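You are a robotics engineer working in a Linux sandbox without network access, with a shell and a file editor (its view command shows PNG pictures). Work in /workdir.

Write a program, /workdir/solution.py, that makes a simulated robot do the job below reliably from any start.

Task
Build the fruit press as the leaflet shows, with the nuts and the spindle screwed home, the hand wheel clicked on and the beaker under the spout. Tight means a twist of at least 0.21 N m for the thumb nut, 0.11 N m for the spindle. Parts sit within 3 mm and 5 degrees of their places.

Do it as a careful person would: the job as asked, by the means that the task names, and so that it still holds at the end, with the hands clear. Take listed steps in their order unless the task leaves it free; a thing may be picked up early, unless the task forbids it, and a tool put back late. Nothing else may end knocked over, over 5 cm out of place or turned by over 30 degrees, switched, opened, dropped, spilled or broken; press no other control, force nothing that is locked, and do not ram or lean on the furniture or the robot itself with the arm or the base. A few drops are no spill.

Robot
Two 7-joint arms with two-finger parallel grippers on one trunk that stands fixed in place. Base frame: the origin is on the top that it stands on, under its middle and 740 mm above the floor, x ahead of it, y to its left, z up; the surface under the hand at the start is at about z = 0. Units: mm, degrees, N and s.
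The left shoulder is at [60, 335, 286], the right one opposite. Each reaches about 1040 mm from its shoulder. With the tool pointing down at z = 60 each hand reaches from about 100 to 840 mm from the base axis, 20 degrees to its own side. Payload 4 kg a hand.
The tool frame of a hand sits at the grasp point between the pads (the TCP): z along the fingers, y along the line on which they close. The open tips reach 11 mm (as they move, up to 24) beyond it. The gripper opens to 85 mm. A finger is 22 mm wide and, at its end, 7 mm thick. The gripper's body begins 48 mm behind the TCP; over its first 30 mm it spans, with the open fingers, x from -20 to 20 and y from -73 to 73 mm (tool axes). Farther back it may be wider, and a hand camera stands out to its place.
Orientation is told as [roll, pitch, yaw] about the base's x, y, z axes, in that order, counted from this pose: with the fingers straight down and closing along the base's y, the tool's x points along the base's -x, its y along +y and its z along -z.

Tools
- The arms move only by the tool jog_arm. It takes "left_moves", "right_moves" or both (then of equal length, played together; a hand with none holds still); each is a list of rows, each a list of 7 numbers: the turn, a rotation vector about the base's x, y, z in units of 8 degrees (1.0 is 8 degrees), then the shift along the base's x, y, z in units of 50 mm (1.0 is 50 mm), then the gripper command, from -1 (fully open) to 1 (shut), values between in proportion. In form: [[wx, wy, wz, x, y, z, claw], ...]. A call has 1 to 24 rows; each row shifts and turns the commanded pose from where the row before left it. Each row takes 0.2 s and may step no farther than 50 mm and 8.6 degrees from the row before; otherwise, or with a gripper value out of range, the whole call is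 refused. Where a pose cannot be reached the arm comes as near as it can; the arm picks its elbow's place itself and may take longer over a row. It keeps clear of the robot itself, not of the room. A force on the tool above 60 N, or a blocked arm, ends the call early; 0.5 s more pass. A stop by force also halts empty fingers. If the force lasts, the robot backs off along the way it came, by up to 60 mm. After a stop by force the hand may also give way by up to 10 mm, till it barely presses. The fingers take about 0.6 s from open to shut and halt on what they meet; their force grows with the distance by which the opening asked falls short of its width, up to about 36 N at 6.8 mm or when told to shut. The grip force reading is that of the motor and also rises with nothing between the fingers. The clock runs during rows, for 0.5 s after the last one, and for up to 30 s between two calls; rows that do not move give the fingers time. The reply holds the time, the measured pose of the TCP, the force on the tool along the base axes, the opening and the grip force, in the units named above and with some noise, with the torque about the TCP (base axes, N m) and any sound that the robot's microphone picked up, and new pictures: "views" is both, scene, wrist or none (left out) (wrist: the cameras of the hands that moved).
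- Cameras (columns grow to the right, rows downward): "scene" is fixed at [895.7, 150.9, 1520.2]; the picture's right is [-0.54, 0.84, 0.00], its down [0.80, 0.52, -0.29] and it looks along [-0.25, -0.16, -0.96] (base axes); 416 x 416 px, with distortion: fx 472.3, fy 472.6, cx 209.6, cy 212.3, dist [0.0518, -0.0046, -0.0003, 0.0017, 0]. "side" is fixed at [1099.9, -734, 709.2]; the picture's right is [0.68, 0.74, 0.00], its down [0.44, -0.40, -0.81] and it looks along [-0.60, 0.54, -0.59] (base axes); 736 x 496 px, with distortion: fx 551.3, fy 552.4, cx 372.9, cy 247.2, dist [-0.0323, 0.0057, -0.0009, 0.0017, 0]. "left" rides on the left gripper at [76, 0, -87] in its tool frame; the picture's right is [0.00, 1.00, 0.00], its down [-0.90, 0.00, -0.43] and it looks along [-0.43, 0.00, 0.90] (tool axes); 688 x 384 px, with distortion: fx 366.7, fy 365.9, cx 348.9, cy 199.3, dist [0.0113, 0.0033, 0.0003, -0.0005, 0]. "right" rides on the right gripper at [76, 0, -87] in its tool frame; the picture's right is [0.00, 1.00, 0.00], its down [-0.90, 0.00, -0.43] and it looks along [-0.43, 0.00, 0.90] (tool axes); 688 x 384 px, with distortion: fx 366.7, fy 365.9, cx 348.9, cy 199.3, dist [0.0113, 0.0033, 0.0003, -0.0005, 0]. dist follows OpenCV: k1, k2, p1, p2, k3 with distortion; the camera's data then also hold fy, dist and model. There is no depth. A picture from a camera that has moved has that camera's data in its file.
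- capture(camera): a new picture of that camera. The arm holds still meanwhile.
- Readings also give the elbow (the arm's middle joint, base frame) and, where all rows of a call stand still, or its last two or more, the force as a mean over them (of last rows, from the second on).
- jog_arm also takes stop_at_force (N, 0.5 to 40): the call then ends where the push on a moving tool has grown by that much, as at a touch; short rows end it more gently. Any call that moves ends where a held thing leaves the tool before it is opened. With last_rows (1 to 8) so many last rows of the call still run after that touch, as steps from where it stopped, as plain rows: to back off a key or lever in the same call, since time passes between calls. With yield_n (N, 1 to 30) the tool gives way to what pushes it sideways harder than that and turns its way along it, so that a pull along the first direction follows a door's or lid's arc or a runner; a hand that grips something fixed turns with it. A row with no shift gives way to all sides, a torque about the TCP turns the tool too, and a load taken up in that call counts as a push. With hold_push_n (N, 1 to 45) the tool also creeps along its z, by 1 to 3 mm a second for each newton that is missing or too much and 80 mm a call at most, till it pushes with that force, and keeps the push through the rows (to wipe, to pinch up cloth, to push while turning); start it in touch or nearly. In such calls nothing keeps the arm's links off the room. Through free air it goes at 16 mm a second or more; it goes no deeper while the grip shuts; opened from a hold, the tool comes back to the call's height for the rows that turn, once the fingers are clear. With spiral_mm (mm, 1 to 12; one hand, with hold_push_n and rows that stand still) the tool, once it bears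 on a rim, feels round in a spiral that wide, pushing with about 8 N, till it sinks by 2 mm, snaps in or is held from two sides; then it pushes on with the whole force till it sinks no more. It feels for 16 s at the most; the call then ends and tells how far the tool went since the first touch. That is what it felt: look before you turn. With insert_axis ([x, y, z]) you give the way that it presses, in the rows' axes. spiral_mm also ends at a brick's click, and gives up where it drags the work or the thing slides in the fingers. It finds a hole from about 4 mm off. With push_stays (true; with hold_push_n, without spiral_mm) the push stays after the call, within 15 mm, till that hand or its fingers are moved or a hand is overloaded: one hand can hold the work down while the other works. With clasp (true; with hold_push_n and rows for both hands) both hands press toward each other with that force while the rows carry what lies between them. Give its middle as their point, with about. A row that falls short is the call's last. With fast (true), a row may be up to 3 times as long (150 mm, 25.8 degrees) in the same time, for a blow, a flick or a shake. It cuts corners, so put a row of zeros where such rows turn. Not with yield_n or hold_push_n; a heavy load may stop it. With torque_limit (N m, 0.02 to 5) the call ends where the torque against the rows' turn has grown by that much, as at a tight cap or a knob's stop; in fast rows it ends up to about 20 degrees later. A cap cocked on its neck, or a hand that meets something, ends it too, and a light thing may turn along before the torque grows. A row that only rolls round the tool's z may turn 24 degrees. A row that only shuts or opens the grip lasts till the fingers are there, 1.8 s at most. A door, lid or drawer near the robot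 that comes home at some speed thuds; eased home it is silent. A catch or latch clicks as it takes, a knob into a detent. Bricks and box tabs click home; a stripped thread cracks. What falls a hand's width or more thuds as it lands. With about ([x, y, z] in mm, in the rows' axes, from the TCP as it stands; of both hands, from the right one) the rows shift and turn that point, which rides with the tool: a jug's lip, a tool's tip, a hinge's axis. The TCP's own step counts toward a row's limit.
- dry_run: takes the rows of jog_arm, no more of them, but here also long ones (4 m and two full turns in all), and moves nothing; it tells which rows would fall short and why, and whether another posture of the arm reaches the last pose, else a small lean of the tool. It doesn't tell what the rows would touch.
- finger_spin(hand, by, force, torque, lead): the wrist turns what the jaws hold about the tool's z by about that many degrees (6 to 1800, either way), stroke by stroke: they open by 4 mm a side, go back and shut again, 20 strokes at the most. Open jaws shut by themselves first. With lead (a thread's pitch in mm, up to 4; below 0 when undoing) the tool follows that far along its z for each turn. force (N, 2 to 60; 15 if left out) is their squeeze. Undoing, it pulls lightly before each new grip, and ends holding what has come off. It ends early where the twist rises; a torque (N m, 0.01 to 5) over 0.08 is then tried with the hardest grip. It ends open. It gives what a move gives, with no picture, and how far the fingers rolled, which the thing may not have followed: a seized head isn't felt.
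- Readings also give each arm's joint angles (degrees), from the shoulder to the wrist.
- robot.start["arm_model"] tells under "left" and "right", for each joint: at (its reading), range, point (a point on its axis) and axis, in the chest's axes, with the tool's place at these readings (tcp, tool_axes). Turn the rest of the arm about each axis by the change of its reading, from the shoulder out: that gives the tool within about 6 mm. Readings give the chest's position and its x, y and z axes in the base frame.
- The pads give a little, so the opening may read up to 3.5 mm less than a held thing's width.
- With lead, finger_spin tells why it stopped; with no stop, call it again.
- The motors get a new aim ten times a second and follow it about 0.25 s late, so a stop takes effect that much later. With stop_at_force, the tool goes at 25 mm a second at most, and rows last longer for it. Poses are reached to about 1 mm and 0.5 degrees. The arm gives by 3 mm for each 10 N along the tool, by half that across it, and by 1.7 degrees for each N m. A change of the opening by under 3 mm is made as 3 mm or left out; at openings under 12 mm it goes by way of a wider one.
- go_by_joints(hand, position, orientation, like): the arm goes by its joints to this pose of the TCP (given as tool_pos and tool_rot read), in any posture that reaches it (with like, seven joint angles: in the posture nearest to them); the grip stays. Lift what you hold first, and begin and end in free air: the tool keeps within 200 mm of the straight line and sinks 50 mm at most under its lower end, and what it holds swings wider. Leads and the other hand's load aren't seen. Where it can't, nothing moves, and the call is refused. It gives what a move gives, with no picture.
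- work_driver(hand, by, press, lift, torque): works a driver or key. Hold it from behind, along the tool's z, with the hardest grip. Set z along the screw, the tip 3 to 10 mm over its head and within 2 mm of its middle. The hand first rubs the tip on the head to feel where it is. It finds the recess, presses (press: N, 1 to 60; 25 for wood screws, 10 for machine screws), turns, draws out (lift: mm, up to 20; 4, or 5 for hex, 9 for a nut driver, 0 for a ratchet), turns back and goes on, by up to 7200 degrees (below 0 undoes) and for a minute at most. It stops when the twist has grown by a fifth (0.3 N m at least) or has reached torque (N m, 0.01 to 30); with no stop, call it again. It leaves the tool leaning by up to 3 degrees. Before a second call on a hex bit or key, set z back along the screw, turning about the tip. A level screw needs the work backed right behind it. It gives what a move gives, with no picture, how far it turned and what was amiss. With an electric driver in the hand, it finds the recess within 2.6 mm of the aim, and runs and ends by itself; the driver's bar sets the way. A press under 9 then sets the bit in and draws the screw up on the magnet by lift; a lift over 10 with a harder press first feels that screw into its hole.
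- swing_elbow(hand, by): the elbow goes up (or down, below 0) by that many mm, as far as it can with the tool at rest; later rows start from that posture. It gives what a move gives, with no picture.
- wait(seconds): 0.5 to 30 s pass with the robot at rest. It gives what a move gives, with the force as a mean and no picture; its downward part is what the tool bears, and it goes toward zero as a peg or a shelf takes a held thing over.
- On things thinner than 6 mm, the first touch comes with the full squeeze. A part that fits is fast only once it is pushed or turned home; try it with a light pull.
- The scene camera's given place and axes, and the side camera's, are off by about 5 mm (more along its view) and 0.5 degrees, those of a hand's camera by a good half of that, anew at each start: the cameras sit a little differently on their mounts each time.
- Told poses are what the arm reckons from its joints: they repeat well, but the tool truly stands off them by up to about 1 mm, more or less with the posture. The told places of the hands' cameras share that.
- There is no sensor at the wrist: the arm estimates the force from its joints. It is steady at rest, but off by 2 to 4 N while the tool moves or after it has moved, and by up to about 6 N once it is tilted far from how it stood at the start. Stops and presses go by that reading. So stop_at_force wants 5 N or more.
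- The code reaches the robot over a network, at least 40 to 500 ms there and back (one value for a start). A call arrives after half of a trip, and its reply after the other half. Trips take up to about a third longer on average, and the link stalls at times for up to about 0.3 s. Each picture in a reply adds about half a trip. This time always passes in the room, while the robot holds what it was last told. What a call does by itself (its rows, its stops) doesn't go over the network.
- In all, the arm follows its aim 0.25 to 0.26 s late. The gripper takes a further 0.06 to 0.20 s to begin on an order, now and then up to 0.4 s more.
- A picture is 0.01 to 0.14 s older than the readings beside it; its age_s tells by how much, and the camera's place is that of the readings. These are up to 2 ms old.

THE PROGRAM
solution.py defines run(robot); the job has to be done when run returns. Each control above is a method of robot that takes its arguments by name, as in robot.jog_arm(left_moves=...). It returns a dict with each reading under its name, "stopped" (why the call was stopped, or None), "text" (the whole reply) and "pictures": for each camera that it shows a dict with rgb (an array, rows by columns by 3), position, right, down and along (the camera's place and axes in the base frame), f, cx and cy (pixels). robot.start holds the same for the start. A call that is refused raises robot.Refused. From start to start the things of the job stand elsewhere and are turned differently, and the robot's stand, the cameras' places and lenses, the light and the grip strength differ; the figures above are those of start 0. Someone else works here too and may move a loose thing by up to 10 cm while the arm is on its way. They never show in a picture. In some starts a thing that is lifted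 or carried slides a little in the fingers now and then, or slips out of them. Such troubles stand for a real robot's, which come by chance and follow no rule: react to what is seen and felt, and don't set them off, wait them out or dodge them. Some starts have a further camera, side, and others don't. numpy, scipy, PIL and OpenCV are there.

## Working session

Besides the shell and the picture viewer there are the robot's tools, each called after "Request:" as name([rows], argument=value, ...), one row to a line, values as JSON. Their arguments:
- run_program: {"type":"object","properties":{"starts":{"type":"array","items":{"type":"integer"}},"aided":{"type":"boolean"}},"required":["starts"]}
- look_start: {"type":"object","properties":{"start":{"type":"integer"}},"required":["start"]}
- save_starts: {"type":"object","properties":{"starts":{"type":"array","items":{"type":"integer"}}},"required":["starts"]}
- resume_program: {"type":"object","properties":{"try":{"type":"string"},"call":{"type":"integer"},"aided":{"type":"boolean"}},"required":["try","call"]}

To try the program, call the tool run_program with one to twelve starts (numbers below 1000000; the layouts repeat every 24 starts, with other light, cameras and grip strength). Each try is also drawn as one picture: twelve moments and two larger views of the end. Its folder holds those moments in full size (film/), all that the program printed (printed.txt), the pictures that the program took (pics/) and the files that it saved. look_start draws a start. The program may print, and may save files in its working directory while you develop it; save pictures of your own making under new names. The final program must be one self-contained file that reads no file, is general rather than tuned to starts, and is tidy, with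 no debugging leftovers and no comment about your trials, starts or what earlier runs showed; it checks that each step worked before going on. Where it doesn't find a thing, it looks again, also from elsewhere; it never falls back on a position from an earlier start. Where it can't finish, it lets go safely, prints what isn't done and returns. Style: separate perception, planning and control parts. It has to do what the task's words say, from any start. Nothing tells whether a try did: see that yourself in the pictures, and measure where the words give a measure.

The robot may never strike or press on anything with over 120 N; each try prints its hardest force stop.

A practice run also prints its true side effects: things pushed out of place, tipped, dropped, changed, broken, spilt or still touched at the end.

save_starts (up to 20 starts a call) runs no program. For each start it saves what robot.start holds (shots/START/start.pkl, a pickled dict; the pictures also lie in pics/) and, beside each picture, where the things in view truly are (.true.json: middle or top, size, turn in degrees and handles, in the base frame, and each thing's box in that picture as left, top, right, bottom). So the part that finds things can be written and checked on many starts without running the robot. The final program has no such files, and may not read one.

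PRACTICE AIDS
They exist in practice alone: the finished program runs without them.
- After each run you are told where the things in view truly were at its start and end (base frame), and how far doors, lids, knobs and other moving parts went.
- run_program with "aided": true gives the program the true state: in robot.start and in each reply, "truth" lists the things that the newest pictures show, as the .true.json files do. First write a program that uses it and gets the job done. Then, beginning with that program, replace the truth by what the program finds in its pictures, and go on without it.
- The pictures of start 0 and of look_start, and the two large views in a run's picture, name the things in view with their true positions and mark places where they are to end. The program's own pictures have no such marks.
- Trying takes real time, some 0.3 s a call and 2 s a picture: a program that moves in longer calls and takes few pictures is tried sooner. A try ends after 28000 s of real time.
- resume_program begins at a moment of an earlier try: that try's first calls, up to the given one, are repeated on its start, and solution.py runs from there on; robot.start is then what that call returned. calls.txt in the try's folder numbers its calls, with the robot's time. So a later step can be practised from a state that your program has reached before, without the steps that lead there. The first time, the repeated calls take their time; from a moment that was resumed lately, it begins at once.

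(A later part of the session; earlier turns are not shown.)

```bash
cd /workdir/dev; cat src/40_planning.py
```

```text
# ======================================================================================
# Planning: reach, clearance, grasps, viewpoints and routes.
# A stance is a tool pose as six numbers: its position, its lean about x and y, and its yaw,
# which counts on past a half turn so that the wrist is never asked to pass its stop.
# ======================================================================================

CRUISE = 125.0      # above all loose things
SHOVE = 100.0       # how far someone may have moved one


def pose_of(stance):
    return shift(*stance[:3]) @ turn(*stance[3:5]) @ turn(z=stance[5]) @ FINGERS_DOWN


class Limb:
    """The reach of an arm that works with its elbow up."""

    UPPER_ARM, FOREARM, WRIST = 421.0, 314.0, 309.5

    def __init__(self, shoulder):
        self.shoulder = np.array(shoulder, float)
        self.shunned = []       # poses at which something has gone wrong

    def elbow_and_wrist(self, tool):
        wrist = moved(tool, [0, 0, -self.WRIST])
        out = unit(wrist - self.shoulder)
        span = np.clip(norm(wrist - self.shoulder), 150, self.UPPER_ARM + self.FOREARM)
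        along = (self.UPPER_ARM ** 2 - self.FOREARM ** 2 + span ** 2) / (2 * span)
        up = unit(np.dot(DOWN, out) * out - DOWN)
        return self.shoulder + out * along + up * np.sqrt(max(self.UPPER_ARM ** 2 - along ** 2, 0)), wrist

    def posture(self, tool):
        """The span from shoulder to wrist, the wrist's bend and roll, how far ahead the elbow is,
        and how near the forearm comes to the post in the robot's middle."""
        elbow, wrist = self.elbow_and_wrist(tool)
        forearm = (wrist - elbow) @ tool[:3, :3]
        bend = angle_between(forearm, [0, 0, 1])
        level_roll = self.stance(tool)[5] - bearing(wrist - self.shoulder)
        roll = level_roll + wrapped(bearing(forearm) - level_roll) * ramp(bend, 15, 40)
        ahead = (elbow - self.shoulder)[:2] @ unit((wrist - self.shoulder)[:2])
        passing = norm(np.linspace(elbow[:2], wrist[:2], 8), axis=1).min()
        return norm(wrist - self.shoulder), bend, max(abs(roll), abs(level_roll)), ahead, passing

    def strain(self, tool):
        """How awkward a pose is; infinite if it is out of reach."""
        span, bend, roll, ahead, passing = self.posture(tool)
        if not 249 < span < 722 or bend > 112 or roll > 152 or passing < 103:
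            return np.inf
        shunned = sum(norm((tool - pose)[:3] * [1, 1, 1, 0.002]) < 0.33 for pose in self.shunned)
        return (1.5 * ramp(span, 695, 722) + 1.5 * ramp(span, 275, 249) + ramp(bend, 25, 0)
                + (roll / 150) ** 2 + ramp(roll, 135, 152) + 4 * ramp(ahead, 100, 0) + 3 * shunned)

    def stance(self, tool, near=None):
        """The stance of a pose, with the yaw that lies nearest to a given one or to the far side."""
        lean = unit(np.cross(DOWN, tool[:3, 2])) * angle_between(DOWN, tool[:3, 2])
        if near is None:
            near = bearing(moved(tool, [0, 0, -self.WRIST]) - self.shoulder)
        return np.r_[tool[:3, 3], lean[:2], near + wrapped(heading(turn(*-lean) @ tool) - near)]

    def outward_lean(self, point):
        return np.cross(DOWN, unit((point - self.shoulder) * [1, 1, 0]))[:2]

    def raised(self, stance, height=0.0):
        """A stance lifted to a height, and leaning outward as far as the reach demands."""
        stance = np.r_[stance[:2], max(stance[2], height), stance[3:]]
        for _ in range(20):
            span, bend, *_ = self.posture(pose_of(stance))
            if span < 718 and bend < 110:
                break
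            stance[3:5] += 2 * self.outward_lean(stance[:3])
        return stance


def height_of(tool, opening):
    """How far the hand is above the table, less a margin that grows away from its tips."""
    corners = hand_shape(round(opening)).corners
    return (moved(tool, corners)[:, 2] + 0.06 * np.minimum(corners[:, 2], 0)).min()


class Obstacles:
    """The table, the fixed parts of the robot and the surfaces of some things."""

    FAR = 25.0
    BODY = np.vstack([solid.skin(12.0) for solid in ROBOT.solids])

    def __init__(self, things):
        self.points = np.vstack([thing.skin for thing in things] + [self.BODY])
        self.loose = [thing for thing in things if not thing.built and thing.name not in ("base", "leaflet")]

    def floor(self, start, goal, width):
        """The height that clears all loose things that might have been moved into a lane."""
        lane = np.linspace(start[:2], goal[:2], 20)
        near = [thing for thing in self.loose
                if norm(lane - thing.middle[:2], axis=1).min() < SHOVE + width + thing.shape.size[:2].max() / 2]
        return 20 + max([25] + [thing.corners[:, 2].max() for thing in near])

    def gap(self, shape, pose):
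        """The room that is left round a shape at a pose, counted up to FAR."""
        local = moved(inverse(pose), self.points)
        local = local[((local > shape.corners.min(0) - self.FAR) & (local < shape.corners.max(0) + self.FAR)).all(1)]
        gap = self.FAR
        for solid in shape.solids:
            near = local[((local - solid.middle) ** 2).sum(1) < (solid.radius + self.FAR) ** 2]
            gap = min(gap, solid.distance(near).min(initial=self.FAR))
        return gap

    def room(self, limb, tool, opening, load=None):
        """The room round the hand, its forearm and a load, which is a thing posed in the tool's frame."""
        hand = hand_shape(round(opening))
        elbow, wrist = limb.elbow_and_wrist(tool)
        tall = self.points[self.points[:, 2] > min(elbow[2], wrist[2]) - 90] - elbow
        share = np.clip(tall @ (wrist - elbow) / limb.FOREARM ** 2, 0, 1)
        forearm = norm(tall - share[:, None] * (wrist - elbow), axis=1).min(initial=np.inf) - 60
        room = min(self.gap(hand, tool), forearm, 3 * height_of(tool, opening))
        if load is None:
            return room
        return min(room, self.gap(load.shape, tool @ load.pose), moved(tool, load.corners)[:, 2].min())

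    def room_along(self, limb, tool, opening, way):
        return min(self.room(limb, shift(*way * share) @ tool, opening) for share in (0, 0.15, 0.3, 0.6, 1))


def obstacles_in(scene, *without):
    """All known things but some. The press counts even while it is lost, where it was last seen."""
    return Obstacles(scene.known(*without) + scene.group(scene.base) * bool(scene.base.lost and scene.ground))


def row_count(start, end, pace, turning=8.0):
    change = end - start
    return max(norm(change[:3]) / pace, (norm(change[3:5]) + abs(change[5])) / turning)


def plan_route(limb, start, goal, obstacles, opening, load=None):
    """Stances that lead up, across and down to a goal with room to spare, or None.

    A load is kept low for as much of the way as it can be.
    """
    corners = np.vstack([hand_shape(round(opening)).corners] + ([load.corners] if load else []))
    floor = obstacles.floor(start, goal, max(load.shape.radius, 50)) if load else CRUISE
    floor *= norm(goal[:2] - start[:2]) > 60

    def room(stance):
        return obstacles.room(limb, pose_of(stance), opening, load)

    def lowest(stance):
        return moved(pose_of(stance), corners)[:, 2].min()

    def is_free(first, last, need, above=-np.inf):
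        shares = np.linspace(0, 1, int(row_count(first, last, 12, 5)) + 2)
        return (min(lowest(first), lowest(last)) >= above
                and all(room(first + (last - first) * share) >= need for share in shares))

    def low_road(first, up, over):
        for share in (0.85, 0.7, 0.55, 0.4, 0.25):
            top = up + (over - up) * share
            height = max(first[2], *(end[2] + floor - lowest(end) for end in (first, top)))
            lifted, foot = (limb.raised(np.r_[end[:2], height, end[3:]]) for end in (first, top))
            if top[2] > height + 40 and is_free(lifted, foot, 18) and is_free(foot, top, 18):
                return [lifted, foot, top]
        return [up]

    def in_the_open(stance, need):
        """A stance from which the hand can rise, beside one that may lie under something."""
        ways = [np.zeros(3), -pose_of(stance)[:3, 2]] + [turn(z=angle)[:3, 0] for angle in range(0, 360, 45)]
        beside = (stance + np.r_[distance * way, 0, 0, 0] for distance in (40, 100) for way in ways)
        return next((other for other in beside if limb.strain(pose_of(other)) < np.inf
                     and is_free(stance, other, need) and is_free(other, limb.raised(other, 400), need)), stance)

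    def over_the_top(first, last, leaving, arriving):
        for need in (18, 8):
            for height in np.arange(max(first[2], last[2]), 520, 20):
                up, over = limb.raised(first, height), limb.raised(last, height)
                if is_free(up, over, need, floor) and is_free(first, up, leaving) and is_free(over, last, arriving):
                    return [first, *(low_road(first, up, over) if load and floor else [up]), over, last, goal]
        return None

    if not load and is_free(start, goal, 18, floor):
        return [goal]
    for spare in (8, 2):
        needs = min(room(start) - 2, spare), np.clip(room(goal) - 2, 0, spare)
        route = over_the_top(start, goal, *needs) or over_the_top(*map(in_the_open, (start, goal), needs), *needs)
        if route:
            return route
    return None


def plan_view(limb, target, distance, camera_bearing, obstacles, opening, obliquity=25.5):
    """A tool pose whose camera looks at a point, from about a bearing and so far off the vertical."""
    choices = []
    for yaw, lean in product(camera_bearing + np.arange(-180, 180, 15), (0, 8, 16, 25.5, 34, 42)):
        tool = pose_of(np.r_[0, 0, 0, lean * limb.outward_lean(target), yaw])
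        camera = tool @ CAMERA_IN_TOOL
        tool[:3, 3] = target - distance * camera[:3, 2] - camera[:3, 3]
        cost = (limb.strain(tool) + abs(yaw - camera_bearing) / 20 + lean / 40
                + abs(angle_between(camera[:3, 2], DOWN) - obliquity) / 10)
        if cost < np.inf:
            choices.append((cost, tool))
    choices.sort(key=lambda choice: choice[0])
    return next((tool for _, tool in choices if obstacles.room(limb, tool, opening) > 18), None)


@dataclass
class Transfer:
    cost: float
    limb: Limb
    part: Thing
    grasp: Grasp
    host: Thing
    seat: Seat              # turned to suit the grasp
    pick: np.ndarray = None     # the part's pose where it is taken, turned likewise

    def target(self, height=0.0, aside=0.0):
        """The part's pose at its seat, or above and beside it."""
        return shift(z=height) @ frame_of(self.host) @ shift(aside) @ self.seat.pose


def way_in(host, seat):
    """The shift from a seat to where a part sets out on the last stretch to it."""
    return frame_of(host)[:3, :3] @ [seat.aside, 0, 4 if seat.aside else seat.hover]


def way_out(part, obstacles):
    """The shift by which a part is best lifted free."""
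    if part.host:
        return part.lift * UP
    slants = [part.pose[:3, 2], -part.pose[:3, 2]]
    slants += [unit(rise * UP + turn(z=angle)[:3, 0]) for rise in (1, 0.2) for angle in range(0, 360, 45)]
    ways = [part.lift * UP] + [1.4 * part.lift * way for way in slants if way[2] > 0.15]
    return max(ways, key=lambda way: min(-1.5, *(obstacles.gap(part.shape, shift(*way * share) @ part.pose)
                                                 for share in (0.2, 0.45, 0.7, 1))))


def best_turn(limb, poses, grasp, obstacles, way):
    """Of some poses of a part, the best for a hand that holds it there and along a way: its cost and the pose."""
    strains = [max(limb.strain(pose @ grasp.tool), limb.strain(shift(*way) @ pose @ grasp.tool)) for pose in poses]
    best = np.inf, None
    for index in np.argsort(strains):
        if strains[index] >= best[0]:
            break
        tool, back = poses[index] @ grasp.tool, poses[index][:3, :3] @ grasp.back
        room = min(obstacles.room_along(limb, tool, grasp.width + grasp.spare, each)
                   for each in [way] + [60 * back] * bool(angle_between(way, back) > 5))
        cost = strains[index] + 3 * ramp(room, 7, 1)
        if room > 1 and cost < best[0]:
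            best = cost, poses[index]
    return best


@lru_cache(maxsize=1024)
def can_be_raised(limb, obstacles, x, y, top_bearing):
    """Whether an arm can get at a lying part from its top end, as it must to stand it up."""
    slant = shift(x, y, 28) @ turn(z=top_bearing) @ shift(30) @ turn(y=45)
    tools = [slant @ turn(z=angle) @ FINGERS_DOWN for angle in (0, 180)]
    return any(limb.strain(tool) < 3 and obstacles.room(limb, tool, 50) > 3 for tool in tools)


def plan_placing(limb, part, grasp, host, seat, obstacles, rest=np.eye(4)):
    """How an arm puts a part, held in some way, into a seat or lays it there; None if it cannot."""
    frame = frame_of(host)
    poses = [frame @ seat.pose @ turn(z=angle) @ rest
             for angle in np.arange(0, 360, seat.period or KINDS[part.name].period or 15)]
    if not host:
        poses = [pose for pose in poses if obstacles.gap(part.shape, pose) > 15 and (
            abs(pose[2, 2]) > 0.6 or can_be_raised(limb, obstacles, *seat.pose[:2, 3], round(bearing(pose[:3, 2]))))]
    cost, place = best_turn(limb, poses, grasp, obstacles, way_in(host, seat))
    if place is None:
        return None
    return Transfer(cost, limb, part, grasp, host, replace(seat, pose=inverse(frame) @ place))


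def plan_transfer(limb, part, host, seat, obstacles):
    """The best way for an arm to take a part to a seat, or None."""
    kind = KINDS[part.name]
    poses = [part.pose @ turn(z=angle) for angle in np.arange(0, 360, kind.period or 15)]
    lift, best = way_out(part, obstacles), None
    for grasp in sorted(kind.grasps, key=lambda grasp: grasp.cost):
        if best and grasp.cost >= best.cost:
            break
        cost, pick = best_turn(limb, poses, grasp, obstacles, lift)
        plan = None if pick is None else plan_placing(limb, part, grasp, host, seat, obstacles)
        if plan and (not best or plan.cost + cost + grasp.cost < best.cost):
            best = replace(plan, cost=plan.cost + cost + grasp.cost, pick=pick)
    return best


def awkwardness(tool):
    return (angle_between(tool[:3, 2], DOWN) / 45) ** 2


def depth_in_hand(part, grasp):
    """How far a part reaches in between the fingers, from their tips."""
    x, y, z = moved(inverse(grasp.tool), part.shape.skin).T
    return tip_reach(grasp.width) - z[(np.abs(x) < 14) & (np.abs(y) < grasp.width / 2 + 12)].min()


def pinches(part):
    """The grasps of a part that lies anyhow: by any handle, at any lean, and as deep as the table allows."""
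    up = part.pose[2, :3]
    for handle in KINDS[part.name].handles:
        length = norm(np.subtract(handle.end, handle.start))
        spine, tip = np.linspace(handle.start, handle.end, int(length) + 1), tip_reach(handle.width)
        lines = ([turn(z=bearing(up) + angle)[:3, 1] for angle in range(0, 360, 30)] if handle.across is None
                 else [np.multiply(handle.across, side) for side in (-1, 1)])
        count = min(int(length / 16) + 1, 5)
        for line, lean, index in product(lines, range(-60, 61, 10), range(count)):
            if abs(line @ up) > 0.6:
                continue
            down = unit((line @ up) * line - up)
            frame = shift(*spine[int((index + 0.5) / count * length)])
            frame[:3, :3] = np.c_[np.cross(line, down), line, down]
            deepest = frame @ turn(y=lean) @ shift(z=8 - tip)
            least = (2 - height_of(part.pose @ deepest, handle.width + 10)) / -(down @ up)
            for rise in {max(least, each) for each in (0, 4, 8)}:
                tool = shift(*-rise * down) @ deepest
                x, _, z = moved(inverse(tool), spine).T
                held = spine[(np.abs(x) < 10.5) & (z < tip - 0.5) & (z > tip - 30)]
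                if len(held) >= 6:
                    point = held.mean(0)
                    cost = 8 / len(held) + norm(point - part.shape.middle) / 45 + 3 * abs(line @ up) + 4 / handle.width
                    yield Grasp(tool, point, handle.width, 10, cost + awkwardness(part.pose @ tool),
                                (2, 0.6, 2, 1.5, 3, 2.5), -tool[:3, 2])


def as_it_lies(part):
    """The pose in which a part touches the table over the origin, leaning as it does now."""
    return turn(z=-bearing(part.pose[:3, 2])) @ shift(*-part.middle[:2], -part.skin[:, 2].min()) @ part.pose


def rests(part, grasp):
    """The poses in which a held part can be set on the table, each with the one that it comes to rest in."""
    kind = KINDS[part.name]
    spins = [0] if kind.period >= 180 else np.array([90, 270]) - bearing(grasp.tool[:3, 1])
    usual = [[kind.shape.lying(tilt) @ turn(z=spin) for tilt in tilts]
             for tilts in [*zip(kind.tilts, kind.tilts), *kind.topples] for spin in (spins if tilts[0] else [0])]
    usual = [poses for poses in usual if height_of(poses[0] @ grasp.tool, grasp.width + grasp.spare) > 1.5]
    return usual or [[as_it_lies(part)] * 2]


def depth_within(points, probes):
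    """How far some probes lie inside the convex outline of some points in a plane."""
    sides = ConvexHull(points).equations
    return -(probes @ sides[:, :2].T + sides[:, 2]).max(1)


def free_spots(ground, obstacles, limbs, part):
    """A few seats on open parts of the table, within the easy reach of some arms and near a part."""
    axes = [np.arange(low, high, 20) for low, high in zip(np.min(ground, axis=0), np.max(ground, axis=0))]
    grid = np.stack(np.meshgrid(*axes), -1).reshape(-1, 2)
    inside, room = depth_within(ground, grid), cKDTree(obstacles.points[:, :2]).query(grid)[0]
    stretch = np.max([np.abs(norm(grid - limb.shoulder[:2], axis=1) - 480) for limb in limbs], axis=0)
    merit = (np.minimum(room, 90) + 0.3 * np.minimum(inside, 100) - 0.05 * norm(grid - part.middle[:2], axis=1)
             - 0.1 * stretch)
    spots = []
    for index in np.argsort(-merit):
        if inside[index] > 15 and room[index] > 35 and all(norm(grid[index] - spot) > 80 for spot in spots):
            spots.append(grid[index])
    return [Seat(part.name, shift(*spot), 5, 35, 15) for spot in spots[:5]]


def search_places(ground, start):
    """Places from which all of the table that is in use can be searched, the nearest to a point first."""
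    grid = start[:2] + 240 * np.array(list(product(range(-5, 6), repeat=2)))
    grid = grid[depth_within(ground, grid) > -130]
    return grid[np.argsort(norm(grid - start[:2], axis=1))]


def plan_shunts(limb, part, places, obstacles):
    """Ways to pinch a part and set it down at some places, the more upright first: each transfer and its outcome."""
    in_holders, on_table = ([place for place in places if bool(place[0]) == held] for held in (True, False))
    options = []
    for grasp in pinches(part):
        strain = limb.strain(part.pose @ grasp.tool)
        endings = [(np.eye(4), np.eye(4), in_holders)]
        endings += [(rest, settled, on_table) for rest, settled in rests(part, grasp)]
        for rest, settled, seats in endings:
            after, leaning = part.at(settled), awkwardness(rest @ grasp.tool)
            if seats and strain < np.inf and leaning < 2.1:
                rank = 0 if not after.fallen else 1 if after.tilt < part.tilt - 30 else 2
                options.append((rank, grasp.cost + strain + leaning, grasp, rest, settled, seats))
    options.sort(key=lambda option: option[:2])
    lift, itself = way_out(part, obstacles), Obstacles([part])

    @lru_cache(maxsize=None)
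    def pick_cost(grasp):
        tool, opening = part.pose @ grasp.tool, grasp.width + grasp.spare
        clear = (depth_in_hand(part, grasp) < 42 and itself.gap(hand_shape(round(grasp.width + 3)), tool) > 0
                 and min(itself.gap(hand_shape(round(opening)), tool @ shift(z=-back)) for back in (0, 10, 25)) > 1.5)
        return best_turn(limb, [part.pose], grasp, obstacles, lift)[0] if clear else np.inf

    for rank in range(3):
        usable = islice((option[1:] for option in options if option[0] == rank and pick_cost(option[2]) < np.inf), 30)
        usable = sorted(usable, key=lambda option: option[0] + pick_cost(option[1]))
        for cost, grasp, rest, settled, seats in usable[:12]:
            plans = [plan_placing(limb, part, grasp, host, seat, obstacles, rest) for host, seat in seats]
            for plan in sorted(filter(None, plans), key=lambda plan: plan.cost):
                pose = plan.target() @ inverse(rest) @ settled
                after = replace(part, pose=pose, host=plan.host, lift=plan.seat.hover)
                yield replace(plan, cost=plan.cost + cost + after.tilt / 10, pick=part.pose), after


@dataclass
class Drag:
    cost: float
    limb: Limb
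    part: Thing
    tool: np.ndarray        # its pose with the shut tips on top of the part
    way: np.ndarray


def plan_drag(limb, part, ground, obstacles):
    """How an arm pulls a part that it cannot pinch into the open, under its finger tips; None if it cannot."""
    skin, middle = part.skin, part.middle
    top = skin[np.argmin(norm(skin[:, :2] - middle[:2], axis=1) - 0.5 * skin[:, 2])]
    ways = np.array([70 * turn(z=angle)[:3, 0] for angle in range(0, 360, 20)])
    depths = depth_within(ground, middle[:2] + ways[:, :2])
    ways = ways[depths > min(depths.mean(), 20) - 10]
    gaps = np.array([[obstacles.gap(part.shape, shift(*way * share) @ part.pose) for share in (0, 0.1, 0.3, 0.6, 1)]
                     for way in ways])
    best = gaps.sum(1).argmax()
    if gaps[best].min() < gaps[best, 0] - 1.5 or gaps[best, -1] < gaps[best, 0] + 5:
        return None
    drags = []
    for lean, side, yaw in product((0, 15, 30), range(0, 360, 45), range(0, 360, 30)):
        tool = turn(z=side) @ turn(y=lean) @ turn(z=yaw) @ FINGERS_DOWN
        corners = moved(tool, hand_shape(0).corners)
        tool = shift(*top - corners[corners[:, 2] < corners[:, 2].min() + 1.5].mean(0)) @ tool
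        strain = max(limb.strain(shift(*way) @ tool) for way in (0 * UP, 40 * UP, ways[best]))
        if strain < np.inf and (lean or not side):
            drags.append(Drag(strain + lean / 15, limb, part, tool, ways[best]))
    return next((drag for drag in sorted(drags, key=lambda drag: drag.cost)
                 if min(obstacles.room_along(limb, drag.tool, 0, way) for way in (40 * UP, drag.way)) > 3), None)


class Strategy:
    """Decides which part is moved next, by which arm and to where."""

    def __init__(self, scene, limbs):
        self.scene = scene
        self.limbs = sorted(limbs, key=lambda limb: norm(limb.shoulder - scene.base.middle))
        self.builder = self.limbs[0]
        self.ground = np.vstack([*scene.ground, np.zeros(2)])       # the robot stands on the table too

    def best(self, plans):
        return min(filter(None, plans), key=lambda plan: plan.cost + 2 * (plan.limb is not self.builder), default=None)

    def places(self, limb, part):
        """Where a part can wait, each as a host (None for the table) and a seat."""
        scene = self.scene
        seats = [(host, seat) for host, seat in scene.holder_seats(part)
                 if not host.lost and obstacles_in(scene, part, host).gap(part.shape, host.pose @ seat.pose) > 12]
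        spots = free_spots(self.ground, obstacles_in(scene, part), [limb, self.builder], part)
        return seats + [(None, spot) for spot in spots]

    def building(self, part, *absent):
        """The transfer of a part to its place in the press."""
        seat = next(seat for seat in self.scene.open_steps() if seat.name == part.name)
        obstacles = obstacles_in(self.scene, part, *absent)
        limbs = [self.builder] if part.name == "stave" else self.limbs
        return self.best(plan_transfer(limb, part, self.scene.base, seat, obstacles) for limb in limbs)

    def shunting(self, part, away_from=None):
        """A transfer that takes a part out of the way, stands it up or brings it within reach."""
        obstacles, verdicts, plans = obstacles_in(self.scene, part), {}, []
        urgent = part.fallen or away_from is not None or self.scene.touches_press(part)
        clear = 100 + part.shape.size[:2].max() / 2
        places = {limb: [(host, seat) for host, seat in self.places(limb, part)
                         if away_from is None or norm((frame_of(host) @ seat.pose)[:2, 3] - away_from[:2]) > clear]
                  for limb in self.limbs}

        def leads_on(after):
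            if not after.fallen:
                return bool(self.building(after, part))
            return any(then.tilt < after.tilt - 30 for limb in self.limbs
                       for _, then in islice(plan_shunts(limb, after, places[limb], obstacles), 1))

        def promising(after):
            place = after.pose.round(1).tobytes()
            verdicts[place] = verdicts[place] if place in verdicts else leads_on(after)
            return verdicts[place]

        for limb in self.limbs:
            shunts = plan_shunts(limb, part, places[limb], obstacles)
            shunts = list(islice(shunts, 10)) if urgent else takewhile(lambda shunt: not shunt[1].fallen, shunts)
            plans.append(next((plan for plan, after in shunts if promising(after)), None))
            if urgent and shunts:
                plans.append(replace(shunts[0][0], cost=shunts[0][0].cost + 4))
        return self.best(plans)

    def unblocking(self, part):
        """A transfer that takes away a neighbour that is in a part's way; a stave may leave its slot for that."""
        step = self.scene.open_steps()[0]
        gaps = {thing: thing.distance(part.skin).min() for thing in self.scene.parts(part)
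                if not thing.built or thing.name == step.name == "stave"}
        near = [thing for thing in sorted(gaps, key=gaps.get)[:4] if gaps[thing] < 70]

        def frees(things):
            obstacles = obstacles_in(self.scene, part, *things)
            return any(next(plan_shunts(limb, part, self.places(limb, part), obstacles), None) for limb in self.limbs)

        if not (near and frees(near)):
            return None
        near.sort(key=lambda thing: not frees([thing]))
        return next(filter(None, (self.shunting(thing, part.middle) for thing in near)), None)

    def dragging(self, part):
        obstacles = obstacles_in(self.scene, part)
        return None if part.host else self.best(plan_drag(limb, part, self.ground, obstacles) for limb in self.limbs)

    def next_transfer(self):
        """What lies astray on the press goes first; then the part for the next step, as directly as it can."""
        step = self.scene.open_steps()[0]
        loose = sorted((part for part in self.scene.parts() if not part.built),
                       key=lambda part: (not part.fallen, -norm(part.middle - self.builder.shoulder)))
        wanted = [part for part in loose if part.name == step.name]
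        upright = [part for part in wanted if not part.fallen]
        choices = [(way, part) for part in filter(self.scene.touches_press, loose)
                   for way in [self.building] * (part in upright) + [self.shunting, self.unblocking, self.dragging]]
        choices += [(self.building, part) for part in upright]
        choices += product((self.shunting, self.building, self.unblocking, self.dragging), wanted)
        return next(filter(None, (way(part) for way, part in dict.fromkeys(choices))), None)

    def putting_down(self, plan, load):
        """The transfer that gets rid of a held part after another one has failed."""
        limb, part, places, rest = plan.limb, plan.part, self.places(plan.limb, plan.part), np.eye(4)
        if plan.host is not self.scene.base:
            places, rest = [place for place in places if not place[0]], as_it_lies(part.at(plan.pick))
        grasp, obstacles = replace(plan.grasp, tool=inverse(load.pose)), obstacles_in(self.scene, part)
        plans = (plan_placing(limb, part, grasp, host, seat, obstacles, rest) for host, seat in places)
        return next((replace(placing, pick=plan.pick) for placing in plans if placing), None)
```

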